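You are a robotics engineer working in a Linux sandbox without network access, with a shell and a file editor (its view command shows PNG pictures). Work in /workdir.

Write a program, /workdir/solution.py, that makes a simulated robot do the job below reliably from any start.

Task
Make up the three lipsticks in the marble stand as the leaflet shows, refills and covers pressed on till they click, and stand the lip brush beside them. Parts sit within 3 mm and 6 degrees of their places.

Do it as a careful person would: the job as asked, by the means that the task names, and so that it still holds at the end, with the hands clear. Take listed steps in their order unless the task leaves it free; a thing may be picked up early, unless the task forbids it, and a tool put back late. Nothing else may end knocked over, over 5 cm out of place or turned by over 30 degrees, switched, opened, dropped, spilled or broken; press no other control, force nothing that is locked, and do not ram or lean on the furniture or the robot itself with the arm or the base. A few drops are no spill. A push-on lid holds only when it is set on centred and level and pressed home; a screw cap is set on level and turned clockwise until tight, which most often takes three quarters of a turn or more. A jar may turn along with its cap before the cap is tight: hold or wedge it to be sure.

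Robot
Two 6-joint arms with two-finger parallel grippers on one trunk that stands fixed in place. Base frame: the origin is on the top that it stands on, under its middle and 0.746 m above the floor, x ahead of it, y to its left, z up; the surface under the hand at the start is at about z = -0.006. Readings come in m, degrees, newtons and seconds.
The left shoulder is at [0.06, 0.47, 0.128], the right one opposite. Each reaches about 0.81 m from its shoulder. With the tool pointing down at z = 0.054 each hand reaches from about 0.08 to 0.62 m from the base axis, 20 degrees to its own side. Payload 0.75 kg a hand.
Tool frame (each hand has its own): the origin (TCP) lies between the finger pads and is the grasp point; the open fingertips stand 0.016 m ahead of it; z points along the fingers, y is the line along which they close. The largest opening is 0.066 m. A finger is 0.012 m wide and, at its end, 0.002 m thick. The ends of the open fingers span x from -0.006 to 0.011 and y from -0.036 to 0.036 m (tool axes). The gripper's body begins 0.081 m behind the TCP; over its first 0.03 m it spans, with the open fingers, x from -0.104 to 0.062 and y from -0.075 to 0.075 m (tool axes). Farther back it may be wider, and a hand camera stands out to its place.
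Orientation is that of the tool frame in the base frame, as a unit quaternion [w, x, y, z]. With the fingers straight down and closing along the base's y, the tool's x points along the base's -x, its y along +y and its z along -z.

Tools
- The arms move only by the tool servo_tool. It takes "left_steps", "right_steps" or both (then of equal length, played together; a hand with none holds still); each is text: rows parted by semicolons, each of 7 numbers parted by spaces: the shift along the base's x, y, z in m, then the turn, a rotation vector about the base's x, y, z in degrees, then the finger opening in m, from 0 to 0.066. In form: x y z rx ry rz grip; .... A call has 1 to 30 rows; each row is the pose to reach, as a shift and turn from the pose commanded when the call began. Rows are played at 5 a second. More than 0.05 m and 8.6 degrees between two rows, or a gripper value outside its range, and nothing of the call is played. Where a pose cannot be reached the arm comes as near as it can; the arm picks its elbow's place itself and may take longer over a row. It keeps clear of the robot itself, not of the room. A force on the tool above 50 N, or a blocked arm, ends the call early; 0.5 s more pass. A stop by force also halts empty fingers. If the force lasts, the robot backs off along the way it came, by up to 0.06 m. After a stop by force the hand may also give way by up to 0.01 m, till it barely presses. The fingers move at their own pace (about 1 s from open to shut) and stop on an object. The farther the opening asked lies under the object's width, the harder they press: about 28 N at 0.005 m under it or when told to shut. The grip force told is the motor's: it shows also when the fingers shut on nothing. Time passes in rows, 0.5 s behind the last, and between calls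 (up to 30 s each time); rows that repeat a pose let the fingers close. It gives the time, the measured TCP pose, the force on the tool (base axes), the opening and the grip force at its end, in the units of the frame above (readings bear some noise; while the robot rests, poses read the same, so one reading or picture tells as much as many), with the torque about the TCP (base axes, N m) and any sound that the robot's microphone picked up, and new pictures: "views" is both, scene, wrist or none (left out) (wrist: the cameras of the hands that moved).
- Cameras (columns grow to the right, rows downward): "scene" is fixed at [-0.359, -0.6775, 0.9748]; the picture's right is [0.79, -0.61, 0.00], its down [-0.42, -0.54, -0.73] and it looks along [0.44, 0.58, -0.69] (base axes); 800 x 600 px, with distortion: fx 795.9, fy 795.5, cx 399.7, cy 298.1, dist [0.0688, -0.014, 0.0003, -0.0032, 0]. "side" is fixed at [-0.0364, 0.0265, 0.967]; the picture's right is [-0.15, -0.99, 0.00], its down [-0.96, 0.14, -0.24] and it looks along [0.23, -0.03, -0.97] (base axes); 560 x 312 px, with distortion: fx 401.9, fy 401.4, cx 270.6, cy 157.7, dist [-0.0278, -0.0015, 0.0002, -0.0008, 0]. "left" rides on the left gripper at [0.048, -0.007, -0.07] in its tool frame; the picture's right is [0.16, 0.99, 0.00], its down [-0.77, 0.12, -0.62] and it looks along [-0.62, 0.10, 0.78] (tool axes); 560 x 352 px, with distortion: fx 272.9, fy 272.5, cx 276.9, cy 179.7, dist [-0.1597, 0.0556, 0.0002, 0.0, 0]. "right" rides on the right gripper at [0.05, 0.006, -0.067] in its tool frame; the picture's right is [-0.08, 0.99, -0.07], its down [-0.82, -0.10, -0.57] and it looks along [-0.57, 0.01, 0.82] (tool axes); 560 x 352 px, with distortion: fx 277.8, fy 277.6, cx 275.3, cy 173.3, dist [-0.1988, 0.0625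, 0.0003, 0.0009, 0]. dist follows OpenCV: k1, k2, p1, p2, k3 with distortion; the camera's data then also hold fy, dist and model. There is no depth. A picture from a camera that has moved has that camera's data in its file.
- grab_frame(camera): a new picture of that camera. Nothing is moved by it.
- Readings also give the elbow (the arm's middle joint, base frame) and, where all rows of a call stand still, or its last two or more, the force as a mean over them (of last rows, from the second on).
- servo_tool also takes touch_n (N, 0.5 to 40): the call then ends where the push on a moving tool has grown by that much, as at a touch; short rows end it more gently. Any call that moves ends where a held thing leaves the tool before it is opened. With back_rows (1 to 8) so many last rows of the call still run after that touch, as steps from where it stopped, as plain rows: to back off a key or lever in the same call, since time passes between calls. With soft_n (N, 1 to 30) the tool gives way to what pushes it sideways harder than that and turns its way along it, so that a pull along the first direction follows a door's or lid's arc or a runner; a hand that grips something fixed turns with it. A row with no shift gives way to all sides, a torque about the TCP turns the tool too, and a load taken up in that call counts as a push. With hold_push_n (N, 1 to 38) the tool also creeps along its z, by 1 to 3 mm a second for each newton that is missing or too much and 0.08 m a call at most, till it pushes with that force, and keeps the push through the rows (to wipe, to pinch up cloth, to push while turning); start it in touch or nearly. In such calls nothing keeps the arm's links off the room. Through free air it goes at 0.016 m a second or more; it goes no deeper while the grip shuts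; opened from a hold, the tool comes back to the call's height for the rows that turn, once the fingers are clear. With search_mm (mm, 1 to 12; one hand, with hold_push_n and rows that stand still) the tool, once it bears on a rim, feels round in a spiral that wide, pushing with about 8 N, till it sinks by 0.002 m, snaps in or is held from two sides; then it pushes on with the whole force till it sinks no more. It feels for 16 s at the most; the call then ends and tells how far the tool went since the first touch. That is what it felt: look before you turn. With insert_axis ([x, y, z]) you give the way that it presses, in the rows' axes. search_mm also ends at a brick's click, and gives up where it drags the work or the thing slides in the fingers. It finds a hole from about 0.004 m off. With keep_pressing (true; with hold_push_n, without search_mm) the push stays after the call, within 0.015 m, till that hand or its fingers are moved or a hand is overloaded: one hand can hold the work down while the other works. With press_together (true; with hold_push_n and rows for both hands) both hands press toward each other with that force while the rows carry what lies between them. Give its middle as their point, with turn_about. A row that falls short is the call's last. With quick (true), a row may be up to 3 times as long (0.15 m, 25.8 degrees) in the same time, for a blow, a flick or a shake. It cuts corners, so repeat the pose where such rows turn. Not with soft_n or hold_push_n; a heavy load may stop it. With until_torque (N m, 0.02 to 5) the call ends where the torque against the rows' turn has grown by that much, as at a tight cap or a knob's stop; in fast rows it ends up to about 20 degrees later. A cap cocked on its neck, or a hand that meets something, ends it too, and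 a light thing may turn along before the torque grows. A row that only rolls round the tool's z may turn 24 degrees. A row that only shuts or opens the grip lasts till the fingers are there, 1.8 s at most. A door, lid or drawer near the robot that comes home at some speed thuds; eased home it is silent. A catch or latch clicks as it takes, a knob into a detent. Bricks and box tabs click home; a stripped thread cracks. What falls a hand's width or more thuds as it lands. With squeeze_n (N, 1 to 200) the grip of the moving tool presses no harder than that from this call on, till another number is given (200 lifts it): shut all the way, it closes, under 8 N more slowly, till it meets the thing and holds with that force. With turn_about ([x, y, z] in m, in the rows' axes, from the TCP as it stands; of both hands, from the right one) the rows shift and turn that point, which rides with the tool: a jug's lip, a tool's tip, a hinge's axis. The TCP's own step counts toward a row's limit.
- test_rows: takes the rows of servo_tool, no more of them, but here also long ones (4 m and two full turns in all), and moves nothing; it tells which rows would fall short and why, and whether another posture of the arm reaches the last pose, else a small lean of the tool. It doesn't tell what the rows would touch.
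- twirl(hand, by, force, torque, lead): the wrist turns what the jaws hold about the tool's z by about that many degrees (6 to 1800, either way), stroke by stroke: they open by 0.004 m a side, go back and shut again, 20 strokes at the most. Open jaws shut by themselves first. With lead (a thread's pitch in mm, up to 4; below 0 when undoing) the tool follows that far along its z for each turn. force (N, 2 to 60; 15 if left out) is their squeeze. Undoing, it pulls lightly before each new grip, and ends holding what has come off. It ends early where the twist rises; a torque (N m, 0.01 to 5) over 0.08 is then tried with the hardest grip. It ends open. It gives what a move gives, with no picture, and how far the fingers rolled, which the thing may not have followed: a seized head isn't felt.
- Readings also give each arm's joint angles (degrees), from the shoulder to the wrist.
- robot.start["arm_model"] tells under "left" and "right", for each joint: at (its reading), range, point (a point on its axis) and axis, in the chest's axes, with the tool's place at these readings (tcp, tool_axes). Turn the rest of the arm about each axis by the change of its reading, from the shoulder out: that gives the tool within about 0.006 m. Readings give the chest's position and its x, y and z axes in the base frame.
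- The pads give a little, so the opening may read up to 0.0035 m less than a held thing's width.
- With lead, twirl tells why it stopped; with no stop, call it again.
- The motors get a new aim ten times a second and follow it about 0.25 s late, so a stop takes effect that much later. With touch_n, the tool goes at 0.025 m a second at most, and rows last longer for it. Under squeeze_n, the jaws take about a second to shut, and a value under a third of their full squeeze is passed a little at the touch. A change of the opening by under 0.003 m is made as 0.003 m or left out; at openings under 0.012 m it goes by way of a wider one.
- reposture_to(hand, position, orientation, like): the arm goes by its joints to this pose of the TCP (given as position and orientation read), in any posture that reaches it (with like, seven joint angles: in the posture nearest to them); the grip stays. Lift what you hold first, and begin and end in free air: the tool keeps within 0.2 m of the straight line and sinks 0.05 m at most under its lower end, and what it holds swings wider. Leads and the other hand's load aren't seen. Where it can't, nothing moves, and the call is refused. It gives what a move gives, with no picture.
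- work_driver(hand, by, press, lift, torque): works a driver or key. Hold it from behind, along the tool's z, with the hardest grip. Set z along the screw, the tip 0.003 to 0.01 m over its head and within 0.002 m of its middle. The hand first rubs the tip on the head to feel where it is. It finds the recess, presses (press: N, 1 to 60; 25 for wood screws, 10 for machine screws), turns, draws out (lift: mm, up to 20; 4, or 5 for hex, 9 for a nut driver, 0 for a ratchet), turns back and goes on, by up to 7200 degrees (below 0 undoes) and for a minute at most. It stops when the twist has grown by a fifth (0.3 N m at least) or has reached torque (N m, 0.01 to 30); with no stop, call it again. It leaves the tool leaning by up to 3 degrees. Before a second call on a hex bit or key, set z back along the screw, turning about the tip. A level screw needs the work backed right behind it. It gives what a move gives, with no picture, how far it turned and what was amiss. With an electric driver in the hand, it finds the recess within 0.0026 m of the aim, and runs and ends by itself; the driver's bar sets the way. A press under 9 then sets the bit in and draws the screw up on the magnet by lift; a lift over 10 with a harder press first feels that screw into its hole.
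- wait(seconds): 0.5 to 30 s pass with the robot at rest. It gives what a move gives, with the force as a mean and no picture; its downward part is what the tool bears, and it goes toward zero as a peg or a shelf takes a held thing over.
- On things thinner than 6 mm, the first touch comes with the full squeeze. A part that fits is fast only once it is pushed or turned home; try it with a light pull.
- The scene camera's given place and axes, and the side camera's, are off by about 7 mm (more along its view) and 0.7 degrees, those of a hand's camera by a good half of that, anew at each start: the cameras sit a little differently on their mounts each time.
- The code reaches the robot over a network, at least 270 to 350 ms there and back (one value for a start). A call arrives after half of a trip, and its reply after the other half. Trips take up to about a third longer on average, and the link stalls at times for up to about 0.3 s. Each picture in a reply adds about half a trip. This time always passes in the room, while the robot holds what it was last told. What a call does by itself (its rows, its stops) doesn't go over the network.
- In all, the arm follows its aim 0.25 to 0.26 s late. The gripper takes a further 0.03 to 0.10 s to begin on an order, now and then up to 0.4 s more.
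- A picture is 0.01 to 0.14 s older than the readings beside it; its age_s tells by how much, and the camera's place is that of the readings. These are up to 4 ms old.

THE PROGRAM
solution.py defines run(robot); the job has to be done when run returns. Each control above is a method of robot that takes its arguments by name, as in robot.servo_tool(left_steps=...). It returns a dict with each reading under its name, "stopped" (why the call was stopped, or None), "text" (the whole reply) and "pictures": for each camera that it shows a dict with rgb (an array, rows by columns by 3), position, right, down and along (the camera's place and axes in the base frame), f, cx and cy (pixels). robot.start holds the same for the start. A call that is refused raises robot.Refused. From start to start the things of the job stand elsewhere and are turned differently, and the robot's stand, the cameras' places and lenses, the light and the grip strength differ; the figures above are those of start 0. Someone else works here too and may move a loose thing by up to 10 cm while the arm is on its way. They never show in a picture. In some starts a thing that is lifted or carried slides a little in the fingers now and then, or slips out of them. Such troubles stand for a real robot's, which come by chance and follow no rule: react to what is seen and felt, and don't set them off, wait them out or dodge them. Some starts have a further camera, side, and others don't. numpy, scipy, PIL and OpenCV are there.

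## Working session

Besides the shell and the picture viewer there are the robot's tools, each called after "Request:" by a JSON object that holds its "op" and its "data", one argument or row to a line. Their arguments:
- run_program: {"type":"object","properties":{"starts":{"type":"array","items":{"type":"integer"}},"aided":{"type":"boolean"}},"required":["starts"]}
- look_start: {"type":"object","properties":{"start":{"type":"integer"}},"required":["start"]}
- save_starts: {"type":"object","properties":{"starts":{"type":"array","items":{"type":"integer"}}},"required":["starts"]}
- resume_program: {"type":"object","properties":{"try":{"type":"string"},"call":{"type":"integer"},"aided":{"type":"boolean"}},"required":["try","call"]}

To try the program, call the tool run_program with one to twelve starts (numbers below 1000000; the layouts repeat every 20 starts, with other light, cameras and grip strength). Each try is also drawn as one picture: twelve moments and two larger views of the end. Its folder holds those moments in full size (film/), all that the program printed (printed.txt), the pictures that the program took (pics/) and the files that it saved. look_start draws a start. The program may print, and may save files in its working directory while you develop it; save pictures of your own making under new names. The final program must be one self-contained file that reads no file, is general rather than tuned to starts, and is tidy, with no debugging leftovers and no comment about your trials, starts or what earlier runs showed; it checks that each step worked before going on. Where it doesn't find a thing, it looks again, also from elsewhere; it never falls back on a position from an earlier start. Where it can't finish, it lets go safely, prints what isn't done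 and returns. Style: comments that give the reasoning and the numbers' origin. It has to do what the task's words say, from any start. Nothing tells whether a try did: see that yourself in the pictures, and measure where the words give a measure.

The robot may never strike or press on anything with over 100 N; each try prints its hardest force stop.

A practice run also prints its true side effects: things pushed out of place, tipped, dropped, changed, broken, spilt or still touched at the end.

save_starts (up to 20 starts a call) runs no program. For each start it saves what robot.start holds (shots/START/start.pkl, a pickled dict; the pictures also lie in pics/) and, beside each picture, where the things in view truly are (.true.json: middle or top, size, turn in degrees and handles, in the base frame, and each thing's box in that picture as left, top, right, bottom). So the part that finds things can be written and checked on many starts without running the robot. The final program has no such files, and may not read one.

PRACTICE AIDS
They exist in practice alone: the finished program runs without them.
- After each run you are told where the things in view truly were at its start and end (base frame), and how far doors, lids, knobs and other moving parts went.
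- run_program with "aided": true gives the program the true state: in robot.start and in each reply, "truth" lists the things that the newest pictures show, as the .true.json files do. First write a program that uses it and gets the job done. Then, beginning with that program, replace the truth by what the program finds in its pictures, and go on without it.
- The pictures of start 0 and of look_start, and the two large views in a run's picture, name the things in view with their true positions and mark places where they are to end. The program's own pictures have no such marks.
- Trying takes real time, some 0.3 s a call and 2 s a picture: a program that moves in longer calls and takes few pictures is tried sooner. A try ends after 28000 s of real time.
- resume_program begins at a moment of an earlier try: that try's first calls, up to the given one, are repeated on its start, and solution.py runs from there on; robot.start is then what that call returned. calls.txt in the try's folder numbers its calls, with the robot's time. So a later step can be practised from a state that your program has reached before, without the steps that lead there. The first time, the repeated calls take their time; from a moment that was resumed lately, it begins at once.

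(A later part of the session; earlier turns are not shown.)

```bash
cd /workdir; cat src/70_survey.py src/75_plan.py src/80_handling.py
```

```text
# ---------------------------------------------------------------------------
# Looking over the work
# ---------------------------------------------------------------------------

# Each colour's tint and its green level against white. Light shifts these a lot, but
# alike for all three, so the colours of a kind are always told apart together.
LACQUERS = {"teal": (-0.45, -0.05, 0.35), "white": (0.05, -0.1, 0.65), "navy": (-0.05, 0.4, 0.2)}
WAXES = {"pink": (0.5, 0.0, 0.42), "red": (0.78, -0.1, 0.26), "purple": (0.42, 0.25, 0.23)}
PALETTES = {"case": LACQUERS, "cover": LACQUERS, "refill": WAXES, "brush": {"black": (0, 0, 1)}}

GOOD_BLOCK = 0.45   # a well fitted block matches 0.55 to 0.75
GOOD_PART = 0.3     # a part 0.35 (white on pale wood) to 0.8; bare wood below 0.25


def colours_of(shades, palette):
    """The different names from the palette that suit these shades best."""
    def misfit(shade, name):
        red, blue, green = palette[name]
        return length(np.subtract([*tint(shade), 0.5 * np.log(shade[1])], [red, blue, 0.5 * np.log(green)])) ** 2

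    return min(itertools.permutations(palette, len(shades)), key=lambda names: sum(map(misfit, shades, names)))


def get_bearings(room):
    """Find the stand and the leaflet roughly, from higher up than anything stands."""
    arm = room.arms[1]
    for each in room.arms:
        room.park(each)
    # The work lies where both arms reach; the leaflet faces the robot from behind it.
    middle, back = np.array([0.22, 0, room.table]), np.array([0.42, 0, room.table])
    for _ in range(4):
        pictures = [room.look(arm, middle, (0.36, 0.44), (70, 90), lambda eyes: 0)] + [
            room.look(arm, back + [0, y, 0], (0.4, 0.5), (45, 70), lambda eyes: 10 * abs(eyes[:, 1] - y))
            for y in (0.05, -0.15)]
        pictures = list(filter(None, pictures))
        stand, picture = max(((spot_stand(p, room.table + STAND_HEIGHT * MM, (0.94, 1, 1.06)), p)
                              for p in pictures), key=lambda pair: pair[0].match)
        if stand.match > GOOD_BLOCK:
            room.stand = stand.at(pose(stand.place, rot_z(heading(stand.pose[:3, 0]))))
            arm.white = marble_colour(stand, picture)
            # It is taken to be a little nearer than it looks, to be safe.
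            leaflet = spot_leaflet(pictures, room.table)
            room.leaflet = leaflet.at(shifted(leaflet.pose, [-10 * MM, 0, 0]))
            room.unknown_height = 2 * HALF_LENGTH["brush"] * MM
            return
    raise Trouble("the stand is nowhere to be seen")


def calibration_postures(room, arm, count=9):
    """Postures that look at the stand and differ as much as possible."""
    joints = room.vantages(arm, room.stand.place, (0.2, 0.3), (35, 90))[0][:400]
    # Before calibration, the hand and the leaflet may each be some centimetres off.
    joints = joints[room.berth(arm, joints) > 30 * MM]
    spread, chosen = joints * [2, 2, 1.5, 1.5, 1.5, 0.7], [0]
    while len(chosen) < count:
        chosen.append(cdist(spread, spread[chosen]).min(1).argmax())
    return sorted(joints[chosen], key=lambda q: q[5])


def calibrate_arms(room):
    """Calibrate both arms on the stand. Tells whether the pictures agreed."""
    left, right = room.arms
    lefts, rights = [], []
    for arm, postures in ((right, rights), (left, lefts)):
        room.park(arm)
        postures += calibration_postures(room, arm)
    # One arm looks both first and last, so that it shows if the stand is moved meanwhile.
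    pictures = []
    for arm, postures in ((right, rights[::2]), (left, lefts), (right, rights[1::2])):
        room.park(room.other(arm))
        for way in filter(None, (room.route(arm, joints) for joints in postures)):
            arm.follow(way)
            pictures.append(arm.picture())
    rough = room.stand
    sightings = [(p, spot_stand(p, rough.place[2], [rough.size])) for p in pictures]
    sightings = [(p, seen) for p, seen in sightings if seen.match > GOOD_BLOCK]
    while min(sum(p.arm is arm for p, _ in sightings) for arm in room.arms) >= 6:
        stand, misses = calibrate(room.arms, sightings, rough)
        if misses.max() < 1:
            break
        sightings.pop(misses.argmax())
    else:
        return False
    for picture, _ in sightings:
        picture.place()
    sightings = [(p, fit(stand, [p], stand_doubt(stand, p) / 3, searches=0)) for p, _ in sightings]
    room.stand, _ = calibrate(room.arms, sightings, stand)
    room.table = room.stand.point([0, 0, -STAND_HEIGHT * MM])[2]
    for arm in room.arms:
        arm.white = np.median([marble_colour(seen, p) for p, seen in sightings if p.arm is arm], axis=0)
    return True


def survey(room, spread=1.0, seats=()):
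    """Find everything anew, in the strip before the leaflet; `spread` widens it.
    `seats` are parts as they would sit in the stand: a lost one may have dropped in."""
    front = room.leaflet.point([0, -LEAFLET_HALF[1] * MM, 0])[0]
    pictures = []
    for y, back in itertools.product((-0.2, -0.03, 0.03, 0.2), (0.08, 0.27)):
        place = np.array([max(front - back * spread, 0.1), y * spread, room.table])
        pictures += room.look_around(place, 2, (0.27, 0.34), (50, 85))
    size = room.stand.size
    find_stand(room, pictures)
    room.leaflet = best_of(fit(guess, pictures, doubt_of(10, 2, 1, 2), [room.stand], searches=2)
                           for guess in (room.leaflet, spot_leaflet(pictures, room.table)))
    rack = fit(spot_block("rack", pictures, room.table + RACK_HEIGHT * size * MM, [size]),
               pictures, doubt_of(2, 1, 0, 2), [room.stand])
    room.rack = rack if rack.match > GOOD_PART and not rack.overlaps(room.stand) else None
    parts = racked_parts(rack, pictures) if room.rack else []
    sitting = [fit(seat, views_of(seat.place, pictures, ()), doubt_of(1, 3, 4, 2), room.fixtures) for seat in seats]
    parts += [part for part in sitting if part.match > GOOD_BLOCK]
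    parts += find_parts(pictures, size, room.table, room.fixtures + parts)
    room.loose = [part for part in parts if part.match > GOOD_PART]
    # What may still turn up unseen is a part that someone has moved: a refill's height at most.
    room.unknown_height = 2 * HALF_LENGTH["refill"] * size * MM


def find_stand(room, pictures):
    """Fit the stand where it was and where the pictures hint at it, and keep the best."""
    spotted = spot_block("stand", pictures, room.stand.place[2], [room.stand.size])
    found = []
    for guess in (room.stand, spotted, spotted.at(spotted.pose @ pose(axes=rot_z(np.pi)))):
        contents = [part.at(guess.pose @ part.pose) for part in room.seated]
        found.append(fit(guess, pictures, doubt_of(2, 0, 0, 2), contents))
    room.stand = best_of(found)


def inspect(room, part):
    """Replace a loose part by what close looks show of it; None if it isn't there."""
    pictures = room.look_around(part.place, 3, (0.17, 0.25), (35, 75))
    others = room.things(but=part)
    seed = part.point(UP * SEED_HEIGHT.get(part.kind, 0) * MM)
    seen = best_of(filter(None, [refit(part, pictures, others),
                                 recognise([part.kind], seed, part.size, pictures, room.table, others)]))
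    room.loose.remove(part)
    if seen.match < GOOD_PART:
        return None
    seen.colour = part.colour
    room.loose.append(seen)
    return seen


def read_leaflet(room, places, half, palette):
    """The colours drawn at these places of the leaflet, as two looks agree on them."""
    place = room.leaflet.point(np.r_[places[1], 0] * MM)
    readings = []
    for arm in np.repeat(room.nearest_arms(place), 3):
        room.park(room.other(arm))
        picture = room.look(arm, place, (0.2, 0.3), (10, 65),
                            lambda eyes: -2 * unit(eyes - place) @ room.leaflet.pose[:3, 2])
        shades = picture and drawn_shades(fit(room.leaflet, [picture], doubt_of(2, 2, 0.5, 0.5)),
                                          picture, places, half)
        if shades:
            colours = colours_of(shades, palette)
            if colours in readings:
                return colours
            readings.append(colours)
    raise Trouble("the leaflet can't be read")


# ---------------------------------------------------------------------------
# Choosing a grasp. A lying part needs a quarter turn: the hand leans one way
# when it picks the part up and the other way when it sets it in.
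# ---------------------------------------------------------------------------

# Where a part may be held: height along it and its width there (mm), best first.
# A refill is held by its sleeve, or by its stem if only to be moved; never by its wax.
HOLDS = {"case": [(3, 24)], "cover": [(13, 24), (3, 24)], "refill": [(-1, 15)],
         "brush": [(-10, 11), (6, 12), (26, 10)]}
MOVING_HOLDS = {**HOLDS, "refill": [(-1, 15), (-17, 11)], "cover": [(0, 24), (13, 24), (-13, 24)]}
# Turns about its own axis that leave a part the same; for round ones a choice of them.
SPINS = {"case": 4, "cover": 4, "refill": 30, "brush": 30}
RELEASE = 3 * MM    # by this much each finger opens to let go


@dataclass
class Plan:
    cost: float
    arm: Arm = None
    grip: np.ndarray = None     # the tool's pose in the part's frame
    width: float = None
    opening: float = None       # on the way down to the part
    goal: np.ndarray = None     # the part's pose when it is let go


def spins_of(part, first=0.0):
    return np.array([pose(axes=rot_z(first + heading(spoke))) for spoke in spokes(SPINS[part.kind])])


def pose_costs(room, arm, part, tools, opening, floor):
    """How awkward each tool pose is; infinite if the hand can't come down into it."""
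    flat = tools.reshape(-1, 4, 4)
    joints = arm.joints_for(flat)
    raised = shifted(flat, (HALF_LENGTH[part.kind] + 35) * MM * UP)
    margins = np.minimum(joint_margin(joints), joint_margin(arm.joints_for(raised)))
    leans = np.arccos(np.clip(-flat[:, 2, 2], -1, 1))
    costs = np.full(len(flat), np.inf)
    # Fingers that close at more than 30 degrees to the level don't get round a lying part.
    able = (margins > 2 * DEG) & (leans < 71 * DEG) & (abs(flat[:, 2, 1]) < 0.5)
    if able.any():
        balls = np.array([arm.balls(q, opening) for q in joints[able]])
        swept = np.concatenate([balls + [0, 0, up * MM, 0] for up in (0, 15)], axis=1)
        things = room.things(but=part)
        # A finger's sloping back may ease the rack or a lying part aside by a few mm.
        light = [t for t in things if t.kind == "rack" or t in room.loose and lean(t.pose) > 60 * DEG]
        firm, soft = (clearance(swept, group, 8 * MM)
                      for group in ([t for t in things if t not in light], light))
        height = lowest(balls) - floor
        awkward = ((2 - firm / (4 * MM)) ** 2 + (2 - soft / (4 * MM)) ** 2 + (leans[able] / (50 * DEG)) ** 4
                   + leans[able] + ramp(margins[able], 15 * DEG, 0) + ramp(height, 4 * MM, 0)
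                   + 3 * abs(flat[able, 2, 1]))
        costs[able] = np.where((firm > MM) & (soft > -6 * MM) & (height > 0.5 * MM), awkward, np.inf)
    return costs.reshape(tools.shape[:-2])


def plan_moves(room, part, starts, goals, holds):
    """For each pair of a start and a goal pose, the best way between them with one grasp."""
    floor = max(room.table, min(part.at(starts[0]).skin[:, 2].min() - 2 * MM, room.table + BOARD * MM))
    # One of the spins closes the fingers level on a lying round part.
    spins = spins_of(part, heading(starts[0][2, :2]) if SPINS[part.kind] > 4 else 0)
    starts, goals = np.array(starts)[:, None], np.array(goals)[:, None]
    best = {pair: Plan(np.inf) for pair in np.ndindex(len(starts), len(goals))}
    for arm, (rank, hold), tilt in itertools.product(
            room.arms, enumerate(holds[part.kind]), np.arange(-180, 180, 10) * DEG):
        height, width = np.multiply(hold, part.size * MM)
        grips = spins @ pose(height * UP, pointing_down(0, tilt)) @ pose(-PINCH)
        places = pose_costs(room, arm, part, goals @ grips, width + 2 * RELEASE, room.table)
        # The fingers come down 6 mm from the part or, where it is cramped, 3 mm.
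        for cramped, opening in enumerate((width + 12 * MM, width + 6 * MM)) if places.min() < np.inf else ():
            picks = pose_costs(room, arm, part, starts @ grips, opening, floor)
            for (i, j), rival in best.items():
                cost = (picks[i].min() + places[j].min() + cramped + 0.3 * rank
                        + 3 * length(arm.shoulder - starts[i, 0, :3, 3]))
                if cost < rival.cost:
                    grip = grips[picks[i].argmin()]
                    best[i, j] = Plan(cost, arm, grip, width, opening,
                                      goals[j, 0] @ grips[places[j].argmin()] @ inverse(grip))
    return list(best.values())


def resting_poses(room, part, tilt):
    """The part at this tilt, turned various ways, on a free spot to either side of the stand."""
    spots = lattice(np.arange(0.12, 0.45, 0.02), np.arange(-0.3, 0.31, 0.02), [room.table + 15 * MM], [0])
    free = clearance(spots[:, None], room.things(but=part))
    poses = []
    for arm in room.arms:
        wish = (2 * room.stand.place + arm.shoulder) / 3 + [0.08, 0, 0]
        spot = spots[np.argmax(free - 0.2 * length(spots[:, :2] - wish[:2])), :3]
        for yaw in np.arange(0, 360, 45) * DEG:
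            rest = pose(spot, rot_z(yaw) @ rot_y(tilt))
            poses.append(shifted(rest, (room.table - part.at(rest).skin[:, 2].min()) * UP))
    return poses


def choose_plan(room, part, seat):
    """The next move of the part, and whether that brings it to its seat. Where it
    lies badly for that, it is first laid down better."""
    direct, = plan_moves(room, part, [part.pose], [seat], HOLDS)
    # A quarter turn in the open costs about 6, and a detour 3 at the least.
    if direct.cost < 8.5:
        return direct, True
    stands = SPINS[part.kind] == 4 and lean(part.pose) < 45 * DEG
    rests = resting_poses(room, part, 0 if stands else np.pi / 2)
    legs = zip(plan_moves(room, part, [part.pose], rests, MOVING_HOLDS),
               plan_moves(room, part, rests, [seat], HOLDS))
    first, second = min(legs, key=lambda pair: pair[0].cost + pair[1].cost)
    if min(direct.cost, first.cost + second.cost) == np.inf:
        raise Trouble(f"no hand gets at the {part}")
    return (direct, True) if direct.cost < first.cost + second.cost else (first, False)


def best_goal(room, arm, goals):
    """Of these poses for the part in the hand, the one that suits the present grip best, or None."""
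    poses = (np.array(goals)[:, None] @ spins_of(arm.load)).reshape(-1, 4, 4)
    costs = pose_costs(room, arm, arm.load, poses @ inverse(arm.load.pose), arm.gap + 2 * RELEASE, room.table)
    return poses[costs.argmin()] if costs.min() < np.inf else None


# ---------------------------------------------------------------------------
# Picking a part up and putting it down
# ---------------------------------------------------------------------------

def clear_height(part, tool):
    """How far the hand has to rise from this pose for its fingertips to clear the part."""
    return part.skin[:, 2].max() - carry(tool, PINCH)[2] + 10 * MM


def last_look(room, arm, part):
    """The part as the hand sees it just before it takes hold."""
    seen = fit(part, [arm.picture()], doubt_of(1.5, 0, 0, 3), room.things(but=part))
    if seen.match < 0.5 * part.match or length(seen.place - part.place) > 5 * MM:
        raise Trouble(f"the {part} is no longer where it was")
    return seen


def pick_up(room, part, plan):
    arm = plan.arm
    room.park(room.other(arm))
    arm.opening = plan.opening
    # From 35 mm up, the camera has the part in sight however the hand leans.
    over = max(35 * MM, clear_height(part, part.pose @ plan.grip))
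    room.come_down(arm, shifted(part.pose @ plan.grip, over * UP))
    seen = last_look(room, arm, part)
    grasp = seen.pose @ plan.grip
    arm.settle(shifted(grasp, (over - 10 * MM) * UP), 2 * MM)
    arm.settle(grasp)
    arm.set_fingers(0)
    # The gap reads up to 3.5 mm under a held thing's width.
    if not -4.5 * MM < arm.gap - plan.width < 3.5 * MM:
        raise Trouble(f"the fingers missed the {part}")
    # Closing centres the part between the fingers and squares it to them.
    meant = inverse(plan.grip)
    off = twist_between(meant, inverse(arm.tool) @ seen.pose) * [1, 0, 1, 0, 1, 0]
    arm.load, arm.load_gap = part.at(nudged(meant, off)), arm.gap
    room.loose.remove(part)
    arm.creep(shifted(grasp, (RACK_DEPTH + 6) * MM * UP))
    room.rise(arm)


def let_go(room, arm):
    """Open the fingers and draw them up off the part. Returns the part as it was left."""
    part, arm.load = arm.held, None
    arm.press(0)
    wide = arm.gap + 16 * MM
    roomy = clearance(arm.balls(arm.joints, wide), room.things()) > 2 * MM
    arm.set_fingers(wide if roomy else arm.gap + MM + 2 * RELEASE)
    arm.creep(shifted(arm.tool, clear_height(part, arm.tool) * UP))
    return part


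def lay_down(room, arm, goal):
    """Leave the held part on the table at this pose. On a board, the arm gives way by its height."""
    tool = goal @ inverse(arm.load.pose)
    room.come_down(arm, shifted(tool, 25 * MM * UP))
    arm.settle(shifted(tool, (BOARD + 3) * MM * UP), 2 * MM)
    arm.creep(tool)
    room.loose.append(let_go(room, arm))
    room.rise(arm)
    return room.loose[-1]
```

```bash
cd /workdir; cat src/85_inserting.py src/90_job.py dev/hook.py; cat dev/u.py
```

```text
# ---------------------------------------------------------------------------
# Setting a part in. The fits are about half a millimetre wide, so the other
# hand's camera watches from the side, and the last of the way is felt.
# ---------------------------------------------------------------------------

CLICKS = ("refill", "cover")
PRESSES = (8, 14, 20, 26, 32)   # N; a push fit takes up to about 28


def tool_over(arm, seat, height):
    return shifted(seat, height * UP) @ inverse(arm.load.pose)


def height_over(arm, seat):
    return arm.held.place[2] - seat[2, 3]


def post_watcher(room, arm, seat, depth):
    """Aim the other hand's camera at the rim, across this hand's view and past its fingers."""
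    rim = arm.load.at(seat).point(-HALF_LENGTH[arm.load.kind] * MM * UP) + depth * UP
    place = rim + 15 * MM * UP
    tool = tool_over(arm, seat, depth)
    own_view = unit(carry(tool, arm.mount[:3, 3]) - place)
    hand = arm.balls(arm.joints_for(tool), arm.gap)
    hand = hand[hand[:, 3] > 0]

    def dislike(eyes):
        sights, offsets = unit(eyes - place), hand[:, :3] - place
        passes = np.sqrt(abs(length(offsets) ** 2 - np.maximum(sights @ offsets.T, 0) ** 2)) - hand[:, 3]
        return (3 * (sights @ own_view) ** 2 + 3 * room.hidden(rim + 3 * MM * UP, eyes)
                + 4 * ramp(passes.min(1), 12 * MM, 2 * MM))

    sweep = [arm.balls(joints, arm.gap) for joints in arm.line_to(tool_over(arm, seat, 0))]
    picture = room.look(room.other(arm), place, (0.17, 0.32), (15, 55), dislike, sweep)
    if picture is None:
        raise Trouble("the other hand finds no place to watch from")
    return picture


def anchor(room, picture, others):
    """Correct a picture's pose by the stand in it, so that it measures against the stand.
    Tells whether the stand is where it was taken to be."""
    seen = fit(room.stand, [picture], doubt_of(1.5, 1, 0.3, 0.7), room.built + others)
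    there = seen.match > GOOD_PART and length(seen.place - room.stand.place) < 6 * MM
    if there:
        picture.camera = room.stand.pose @ inverse(seen.pose) @ picture.camera
    return there


def gauge(room, arm):
    """Measure with both cameras how the part sits in the fingers."""
    held = arm.held
    pictures = own, side = arm.picture(), room.other(arm).picture()
    side.blank_finger(arm.tool, arm.gap, np.sign(carry(inverse(arm.tool), side.eye)[1]))
    anchor(room, own, [held])
    if not anchor(room, side, [held]):
        raise Trouble("the stand has moved")
    square = SPINS[held.kind] == 4
    seen = fit(held, pictures, doubt_of(0.8, 0.8, 1.2, square), room.fixtures)
    slid = fit(held, pictures, doubt_of(3, 3, 6, 3 * square), room.fixtures, searches=2)
    if slid.match > seen.match + 0.03:
        seen = slid
    if seen.match < GOOD_PART:
        raise Trouble(f"the {held} can't be made out in the fingers")
    arm.load = held.at(inverse(arm.tool) @ seen.pose)
    return seen


def sink(arm, seat):
    """Lower the part into its seat in steps of 4 mm, which press with a few newtons
    where it catches; then it is searched in. Tells whether it got there."""
    stalls = 0
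    while stalls < 3 and not arm.clicked and height_over(arm, seat) > (3 if stalls else 1) * MM:
        before = height_over(arm, seat)
        if stalls == 2:
            arm.search()
        else:
            arm.creep(tool_over(arm, seat, max(before - 4 * MM, -MM)))
        stalls = stalls + 1 if before - height_over(arm, seat) < MM else 0
    return arm.clicked or height_over(arm, seat) < 3 * MM


def press_home(arm, seat):
    """Press ever harder until it clicks, or the fingers slide down the part."""
    for force in PRESSES:
        if arm.clicked or height_over(arm, seat) < -4 * MM:
            break
        arm.press(force)
    return arm.clicked


def check_seated(room, arm, part):
    """Look with both cameras whether the part sits at its pose, and where the stand now is."""
    pictures = [arm.picture(), room.other(arm).picture()]
    stand, before = fit(room.stand, pictures, doubt_of(2, 0, 0, 1), room.built + [part]), room.stand
    room.stand = stand
    part = part.at(stand.pose @ inverse(before.pose) @ part.pose)
    return sits_right(part, pictures, room.fixtures)


def sits_right(part, pictures, others):
    """Whether the pictures show the part within the task's 3 mm and 6 degrees of this pose."""
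    seen = best_of(fit(part, pictures, doubt_of(0.5, 0.7, 1, 1) * wider, others) for wider in (1, 3))
    off = twist_between(part.pose, seen.pose)
    return seen.match > GOOD_PART and length(off[:3]) < 3 * MM and length(off[3:5]) < 6 * DEG


def set_in(room, arm, seat):
    """Bring the held part to its seat, press it home if it clicks, and leave it there."""
    part = arm.load.at(seat)
    seated = part.at(inverse(room.stand.pose) @ seat)
    depth = SEAT_DEPTH[part.kind] * part.size * MM
    # A cover has to come down over the refill first.
    tops = [t.skin[:, 2].max() for t in room.built if length((t.place - part.place)[:2]) < 10 * MM]
    start = max([depth, *(tops - part.skin[:, 2].min())]) + 10 * MM
    room.park(room.other(arm))
    room.travel(arm, arm.joints_for(room.above(arm, tool_over(arm, seat, start))))
    if not anchor(room, post_watcher(room, arm, seat, depth), [arm.held]):
        raise Trouble("the stand has moved")
    arm.follow(arm.line_to(tool_over(arm, seat, start + 8 * MM)), 0.3)
    gauge(room, arm)
    arm.clicked = False
    for height in np.arange(start - 3 * MM, depth + 10 * MM, -15 * MM):
        arm.settle(tool_over(arm, seat, height))
    for _ in range(4):
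        arm.settle(tool_over(arm, seat, depth + 6 * MM))
        gauge(room, arm)
        arm.settle(tool_over(arm, seat, depth + 2.5 * MM), MM)
        if sink(arm, seat):
            break
    else:
        raise Trouble(f"the {part} does not go in")
    fast = part.kind in CLICKS and press_home(arm, seat)
    if fast:
        room.seated.append(seated)
    let_go(room, arm)
    room.rise(arm)
    sits = check_seated(room, arm, part)
    if not fast:
        if part.kind in CLICKS or not sits:
            raise Trouble(f"the {part} is not home")
        room.seated.append(seated)
    room.park(room.other(arm))


# ---------------------------------------------------------------------------
# The job
# ---------------------------------------------------------------------------

ATTEMPTS = 7    # at each of the leaflet's steps


def install(room, part, seat):
    """Bring a loose part to its seat, which is given in the stand's frame."""
    for _ in range(3):
        plan, direct = choose_plan(room, part, room.stand.pose @ seat)
        pick_up(room, part, plan)
        if direct:
            return set_in(room, plan.arm, plan.goal)
        laid = lay_down(room, plan.arm, plan.goal)
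        part = inspect(room, laid)
        if part is None:
            raise Trouble(f"the {laid} did not stay where it was laid")
    raise Trouble(f"the {part} can't be turned upright")


def name_parts(room, kind, colours):
    """The loose parts of a kind by their colours, after a close look at each."""
    seen = [inspect(room, part) for part in room.loose[:] if part.kind == kind]
    parts = sorted(filter(None, seen), key=lambda part: -part.match)[:len(colours)]
    if len(parts) < len(colours):
        raise Trouble(f"a {kind} is not to be seen")
    names = colours_of([part.shade for part in parts], {name: PALETTES[kind][name] for name in colours})
    for part, name in zip(parts, names):
        part.colour = name
    return dict(zip(names, parts))


def back_off(room):
    """After trouble: get the hands up and away, keeping hold of what they still hold."""
    for arm in sorted(room.arms, key=lambda arm: arm.tool[2, 3]):
        with suppress(Trouble):
            arm.press(0)
        with suppress(Trouble):
            if not arm.load:
                arm.set_fingers(max(arm.opening, arm.gap + 8 * MM))
            room.rise(arm)
    # Either arm may be in the other's way at first.
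    for arm in 2 * room.arms:
        with suppress(Trouble):
            room.park(arm)


def put_away(room, arm):
    """Leave the held part on a free spot of the table, lying if the grip allows."""
    for tilt in (np.pi / 2, 0):
        goal = best_goal(room, arm, resting_poses(room, arm.load, tilt))
        if goal is not None:
            room.park(room.other(arm))
            return lay_down(room, arm, goal)
    raise Trouble(f"there is no place for the {arm.load}")


def do_step(room, kind, seats):
    """Set in the parts of one kind; `seats` has a pose in the stand's frame for each colour."""
    def open_seats():
        done = [part.colour for part in room.seated if part.kind == kind]
        return {colour: seat for colour, seat in seats.items() if colour not in done}

    for attempt in range(ATTEMPTS):
        try:
            if attempt:
                # Every other search reaches farther out.
                survey(room, 1.0 if attempt % 2 else 1.35,
                       [Thing(kind, room.stand.pose @ seat, room.stand.size) for seat in open_seats().values()])
            for arm in room.arms:
                if arm.load:
                    goal = best_goal(room, arm, [room.stand.pose @ seats[arm.load.colour]])
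                    # Every third time, a part that keeps failing gets a fresh grip.
                    if goal is None or attempt % 3 == 0:
                        put_away(room, arm)
                    else:
                        set_in(room, arm, goal)
            # The order changes, in case one part is in another's way.
            colours = list(np.roll(list(open_seats()), attempt))
            parts = name_parts(room, kind, colours)
            for colour in colours:
                install(room, parts[colour], seats[colour])
        except Trouble as trouble:
            print(f"Trying again: {trouble}.")
            back_off(room)
        if not open_seats():
            return
    raise Trouble(f"{ATTEMPTS} attempts at the {kind}s were not enough")


def prepare(room):
    """Calibrate the arms and find the things."""
    for _ in range(3):
        get_bearings(room)
        if calibrate_arms(room):
            return survey(room)
    raise Trouble("the arms can't be calibrated on the stand")


def run(robot):
    room = Room(robot)
    counts = {"case": 3, "refill": 3, "cover": 3, "brush": 1}
    try:
        prepare(room)
        lacquers = read_leaflet(room, DRAWN_COVERS, 5, LACQUERS)
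        waxes = read_leaflet(room, DRAWN_REFILLS, 8, WAXES)
        # The leaflet's order. It lists colours from the far end of the stand to the brush's.
        for kind, colours, places in (("case", lacquers, POCKETS), ("refill", waxes, POCKETS),
                                      ("cover", lacquers, POCKETS), ("brush", ["black"], [BRUSH_HOLE])):
            do_step(room, kind, {colour: pose(np.array([x, 0, SEAT_HEIGHT[kind]]) * room.stand.size * MM)
                                 for colour, x in zip(colours, places)})
    except Trouble as trouble:
        print(f"Giving up: {trouble}.")
        for arm in room.arms:
            if arm.load:
                with suppress(Trouble):
                    put_away(room, arm)
    back_off(room)
    for kind, count in counts.items():
        missing = count - sum(part.kind == kind for part in room.seated)
        if missing:
            print(f"Not done: {missing} {kind}(s) not in place.")

# ---- dev hook
import pickle, time, copy, traceback
np.set_printoptions(suppress=True,linewidth=200,precision=2)
LOG=[]; TRUTH={}; STATE={'room':None,'tag':'','n':0,'t':0}
def say(*a): LOG.append(dict(say=' '.join(map(str,('[%d %.0fs]'%(STATE['n'],STATE['t']),*a)))))
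def tw(a,b): return (twist_between(a,b)/np.repeat([MM,DEG],3)).round(1)
def dump_things(ts): return [(t.kind,t.pose,t.size,t.colour) for t in ts]
class Spy:
    def __init__(s,r): s.r=r; s.start=r.start; s.Refused=r.Refused
    def __getattr__(s,name):
        def call(**k):
            r=getattr(s.r,name)(**k); STATE['n']+=1; STATE['t']=r.get('t',STATE['t']); STATE['last']=r
            if r.get('truth'): TRUTH['now']=r['truth']
            stack=[f.name for f in traceback.extract_stack()[-14:-1]]
            LOG.append(dict(n=STATE['n'],name=name,args=k,stack=stack,reply={a:b for a,b in r.items() if a!='pictures'}))
            for a in r:
                if 'sound' in a or 'hear' in a: say('SOUND',a,r[a])
            if r.get('stopped'): say('STOPPED',r['stopped'],stack[-4:])
            return r
        return call
_picture=Arm.picture
def _pic(s):
    p=_picture(s); room=STATE['room']; d=dict(STATE['last']['pictures'][s.side]); d['rgb']=cv2.imencode('.png',d['rgb'])[1]
    p.n=STATE['n']
    LOG[-1].update(pic=d,side=s.side,cal=(s.zeros,s.mount,s.foot,s.white,s.gap),things=dump_things(room.things()),held=dump_things([a.held for a in room.arms if a.load]),tools={a.side:(a.tool,a.gap) for a in room.arms},table=room.table)
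    return p
Arm.picture=_pic
_send=Arm.send
def _pl(s,aims,**k):
    n=STATE['n']
    try: return _send(s,aims,**k)
    finally:
        if STATE['n']>n: [d for d in LOG[-4:] if 'n' in d][-1].update(side=s.side,aim=s.aim,joints=s.joints,tool=s.tool,load=s.load and s.load.pose)
Arm.send=_pl
_init=Room.__init__
def _in(s,robot): _init(s,robot); STATE['room']=s
Room.__init__=_in
def true_near(kind,place):
    c=[t for t in TRUTH.get('now',[]) if t['name'].endswith(kind)]
    return min(c,key=lambda t:length(t['centre']-place)) if c else None
def true_rel(kind,place):
    st=true_near('stand',place); t=true_near(kind,place)
    if not(st and t): return None
    return ((np.array(t['centre'])-[*st['centre'][:2],st['foot_top_z'][1]])@rot_z(st['yaw']*DEG)/MM/(st['size'][0]/.17)).round(1),(t['yaw']-st['yaw']+45)%90-45,t['tilt']
def f1(v): return '['+' '.join('%.1f'%x for x in v)+']'
def tr(kind,place):
    t=true_rel(kind,place); return '' if t is None else 'true %s y%d t%d'%(f1(t[0]),t[1],t[2])
def wrap(name,after=None,before=None,owner=None):
    f=getattr(owner,name) if owner else globals()[name]
    def g(*a,**k):
        b=before(*a,**k) if before else None; r=f(*a,**k)
        if after: after(r,b,*a,**k)
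        return r
    if owner: setattr(owner,name,g)
    else: globals()[name]=g
_print=print
def print(*a): say('PRINT',*a); _print(*a)
def _off(arm):
    seat=STATE.get('seat')
    if seat is None or not arm.load: return ''
    tip=-UP*HALF_LENGTH[arm.load.kind]*MM; return f1((arm.held.point(tip)-arm.load.at(seat).point(tip))/MM)+'F%.0f'%STATE['last'].get(arm.side+'_force',[0,0,0])[2]
wrap('calibrate_arms',lambda r,b,room:say('cal',r,'%.3f'%room.stand.size))
wrap('survey',lambda r,b,room,*a,**k:say('SURVEY stand %.2f leaf %.2f rack %.2f'%(room.stand.match,room.leaflet.match,room.rack.match if room.rack else 0),*['%s %.2f'%(p.kind[:2],p.match) for p in room.loose]))
wrap('read_leaflet',lambda r,*a:say('leaflet',r))
wrap('inspect',lambda r,b,room,p:say('inspect',p,f1(p.place/MM),r and '%.2f %s lean %.0f (%.2f %.2f %.2f)'%(r.match,f1(tw(p.pose,r.pose)[:3]),lean(r.pose)/DEG,*tint(r.shade),r.shade[1])))
wrap('choose_plan',lambda r,b,room,p,seat:say('PLAN',p,'direct' if r[1] else 'MOVE',r[0].arm.side,'c%.1f'%r[0].cost,'lean %.0f %.0f w%.0f'%(180-lean(p.pose@r[0].grip)/DEG,np.sign(r[0].grip[2,0])*(180-lean(r[0].goal@r[0].grip)/DEG),r[0].width/MM)))
wrap('last_look',lambda r,b,room,arm,p:say(' look %.2f'%r.match,f1(tw(p.pose,r.pose))))
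wrap('pick_up',lambda r,b,room,p,plan:say(' gap %.1f of %.1f'%(plan.arm.gap/MM,plan.width/MM)))
wrap('gauge',lambda r,b,room,arm,*a,**k:say(' gauge %.2f'%r.match,f1(tw(b.pose,arm.held.pose)),'rel',f1(room.stand.nominal(arm.held.place)/MM),'t%.0f'%(lean(arm.held.pose)/DEG),tr(b.kind,b.place)),lambda room,arm,*a,**k:arm.held)
def _s0(arm,seat): STATE['seat']=seat; STATE['trace']=[_off(arm)]
def _s1(r,b,arm,seat): say(' sink',r,*STATE['trace']); STATE['trace']=[]
wrap('sink',_s1,_s0); wrap('press_home',_s1,_s0)
for _n,_t in (('creep',''),('search','S'),('press','P')): wrap(_n,lambda r,b,arm,*a,_t=_t:STATE.setdefault('trace',[]).append(_t+_off(arm)),owner=Arm)
wrap('check_seated',lambda r,b,room,arm,p:say(' DONE',r,tr(p.kind,p.place),'stand',f1(tw(b.pose,room.stand.pose)[[0,1,5]])),lambda room,*a:room.stand)
_run=run
def run(robot):
    t0=time.time()
    try: _run(Spy(robot))
    except Exception: say(traceback.format_exc()); _print(traceback.format_exc()[-500:])
    finally:
        pickle.dump([dict(start={k:v for k,v in robot.start.items()})]+LOG,open('log.pkl','wb'))
        open('say.txt','w').write('\n'.join(d['say'] for d in LOG if 'say' in d)+'\n'); _print('real %.0fs'%(time.time()-t0))
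import json,pickle,numpy as np,cv2
from scipy.spatial.transform import Rotation as Ro
def load(s):
    d=pickle.load(open(f'/workdir/shots/{s}/start.pkl','rb'))
    T={}
    for c in d['pictures']:
        for t in json.load(open(f'/workdir/shots/{s}/pics/000_{c}.true.json'))['things']:
            T[(t['name'],tuple(t['centre']))]=t
    return d,list(T.values())
def proj(p,X):
    R=np.array([p['right'],p['down'],p['along']]); Y=(np.asarray(X)-p['position'])@R.T
    x=Y[...,0]/Y[...,2]; y=Y[...,1]/Y[...,2]; r2=x*x+y*y; k1,k2,p1,p2,k3=p['dist']
    g=1+k1*r2+k2*r2*r2
    xd=x*g+2*p1*x*y+p2*(r2+2*x*x); yd=y*g+p1*(r2+2*y*y)+2*p2*x*y
    return np.stack([p['f']*xd+p['cx'],p['fy']*yd+p['cy']],-1)
def save(n,im): cv2.imwrite(f'/workdir/v/{n}.png',np.ascontiguousarray(im[...,::-1]) if im.ndim==3 else im)
def grid(ims,n):
    h=max(i.shape[0] for i in ims); w=max(i.shape[1] for i in ims); r=-(-len(ims)//n)
    o=np.zeros((r*h,n*w,3),np.uint8)
    for k,i in enumerate(ims): o[k//n*h:k//n*h+i.shape[0],k%n*w:k%n*w+i.shape[1]]=i if i.ndim==3 else i[...,None]
    return o
def logs(s,run='007'): return pickle.load(open(f'/workdir/runs/{run}_start{s}/log.pkl','rb'))
def tagged(L,word): return [(d,h,p) for d in L if word in d['tag'] for h,p in d['pictures'].items()]
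def gam(im,g=.6): return (255*(np.clip(im,0,255)/255.)**g).astype(np.uint8)
np.set_printoptions(suppress=True,linewidth=200,precision=4)
DATA=(5,0,1,2,3,7,8,12,14,17)
class Stub:
    def __init__(s,st): s.start=st
def draw(p,things,z=1,others=(),box=None,g=1):
    from lib import Outline
    im=cv2.resize(gam(p.rgb,g),None,fx=z,fy=z,interpolation=cv2.INTER_CUBIC)
    cs,_=cv2.findContours(cv2.resize(1-p.clear,None,fx=z,fy=z),cv2.RETR_LIST,1); cv2.drawContours(im,cs,-1,(255,0,255))
    for t in things:
        for u in Outline(t,p,[o for o in others if o is not t],2).pixels: cv2.circle(im,tuple(int(round((v+.5)*z-.5)) for v in u),int(z>2),(0,255,0),-1)
    if box is not None:
        c=(p.project(box[0])+.5)*z-.5; im=cv2.getRectSubPix(im,(box[1],box[1]),tuple(float(round(v)) for v in c))
    return im
def world(s):
    """calibrated arms, stand and all hand pictures of data run s"""
    import lib
    L=logs(s); cal,S,size=pickle.load(open(f'/tmp/cal{s}.pkl','rb')); arms={h:lib.Arm(Stub(L[0]),h) for h in cal}; P=[]
    for h,a in arms.items(): a.zeros,a.mount,a.foot=cal[h]
    for d in L:
        for h,p in d['pictures'].items():
            if h in arms: arms[h].gap=d[h+'_finger_gap']; P.append(lib.Picture(p,arms[h])); P[-1].tag=d['tag']; P[-1].raw=p['rgb']
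    S=lib.Thing('stand',S,size)
    for a in arms.values(): a.white=np.median([lib.marble_colour(S,p) for p in P if p.tag=='cal '+a.side],0)
    return arms,S,P
def true_room(s):
    import lib
    from lib import Thing,pose,rot_z,rot_y,rot_x,DEG
    d,T=load(s); room=lib.Room(Stub(d)); get=lambda n:[t for t in T if t['name'].endswith(n)]
    st=get('stand')[0]; size=st['size'][0]/.17; room.table=st['foot_top_z'][0]; room.unknown_height=.06
    blk=lambda k,t:Thing(k,pose([*t['centre'][:2],t['foot_top_z'][1]],rot_z(t['yaw']*DEG)),size)
    room.stand=blk('stand',st); room.rack=blk('rack',get('rack')[0]) if get('rack') else None; lf=get('leaflet')[0]
    room.leaflet=Thing('leaflet',pose([*lf['centre'][:2],room.table],rot_z(lf['yaw']*DEG))@pose([0,-.0965,0],rot_x(62*DEG))@pose([0,.1525,0]))
    room.loose=[Thing(k,pose(t['centre'],rot_z(t['yaw']*DEG)@rot_y(t['tilt']*DEG)),size) for k in('case','refill','cover','brush') for t in get(k)]
    for a in room.arms: a.joints=lib.TUCKED.copy()
    return room
def rlog(name): return pickle.load(open(f'/workdir/runs/{name.replace("_","_start")}/log.pkl','rb'))
def rpic(L,n):
    """the last picture at or before call n, with what the program knew then"""
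    import lib
    d=[d for d in L if 'pic' in d and d['n']<=n][-1]; a=lib.Arm(Stub(L[0]['start']),d['side']); a.zeros,a.mount,a.foot,a.white,a.gap=d['cal']
    raw=cv2.imdecode(d['pic']['rgb'],1); p=lib.Picture(dict(d['pic'],rgb=raw),a); p.raw=raw; p.d=d; p.n=d['n']
    p.things=[lib.Thing(*t) for t in d['things']]; p.held=[lib.Thing(*t) for t in d['held']]; p.stand=next((t for t in p.things if t.kind=='stand'),None)
    return p
def crop(p,place,w=90,z=4,things=(),others=(),g=.7):
    from lib import Outline
    c=np.round(p.project(place)); im=cv2.resize(gam(cv2.getRectSubPix(p.raw,(w+1,w+1),tuple(map(float,c))),g),None,fx=z,fy=z,interpolation=cv2.INTER_CUBIC)
    for t in things:
        for u in Outline(t,p,[o for o in others if o is not t],2).pixels:
            x,y=np.round((u-c+w/2+.5)*z-.5).astype(int)
            if 0<=x<im.shape[1] and 0<=y<im.shape[0]: im[y:y+2,x:x+2]=(0,255,0)
    cv2.putText(im,str(getattr(p,'n','')),(3,14),0,.5,(255,255,0)); return im
```

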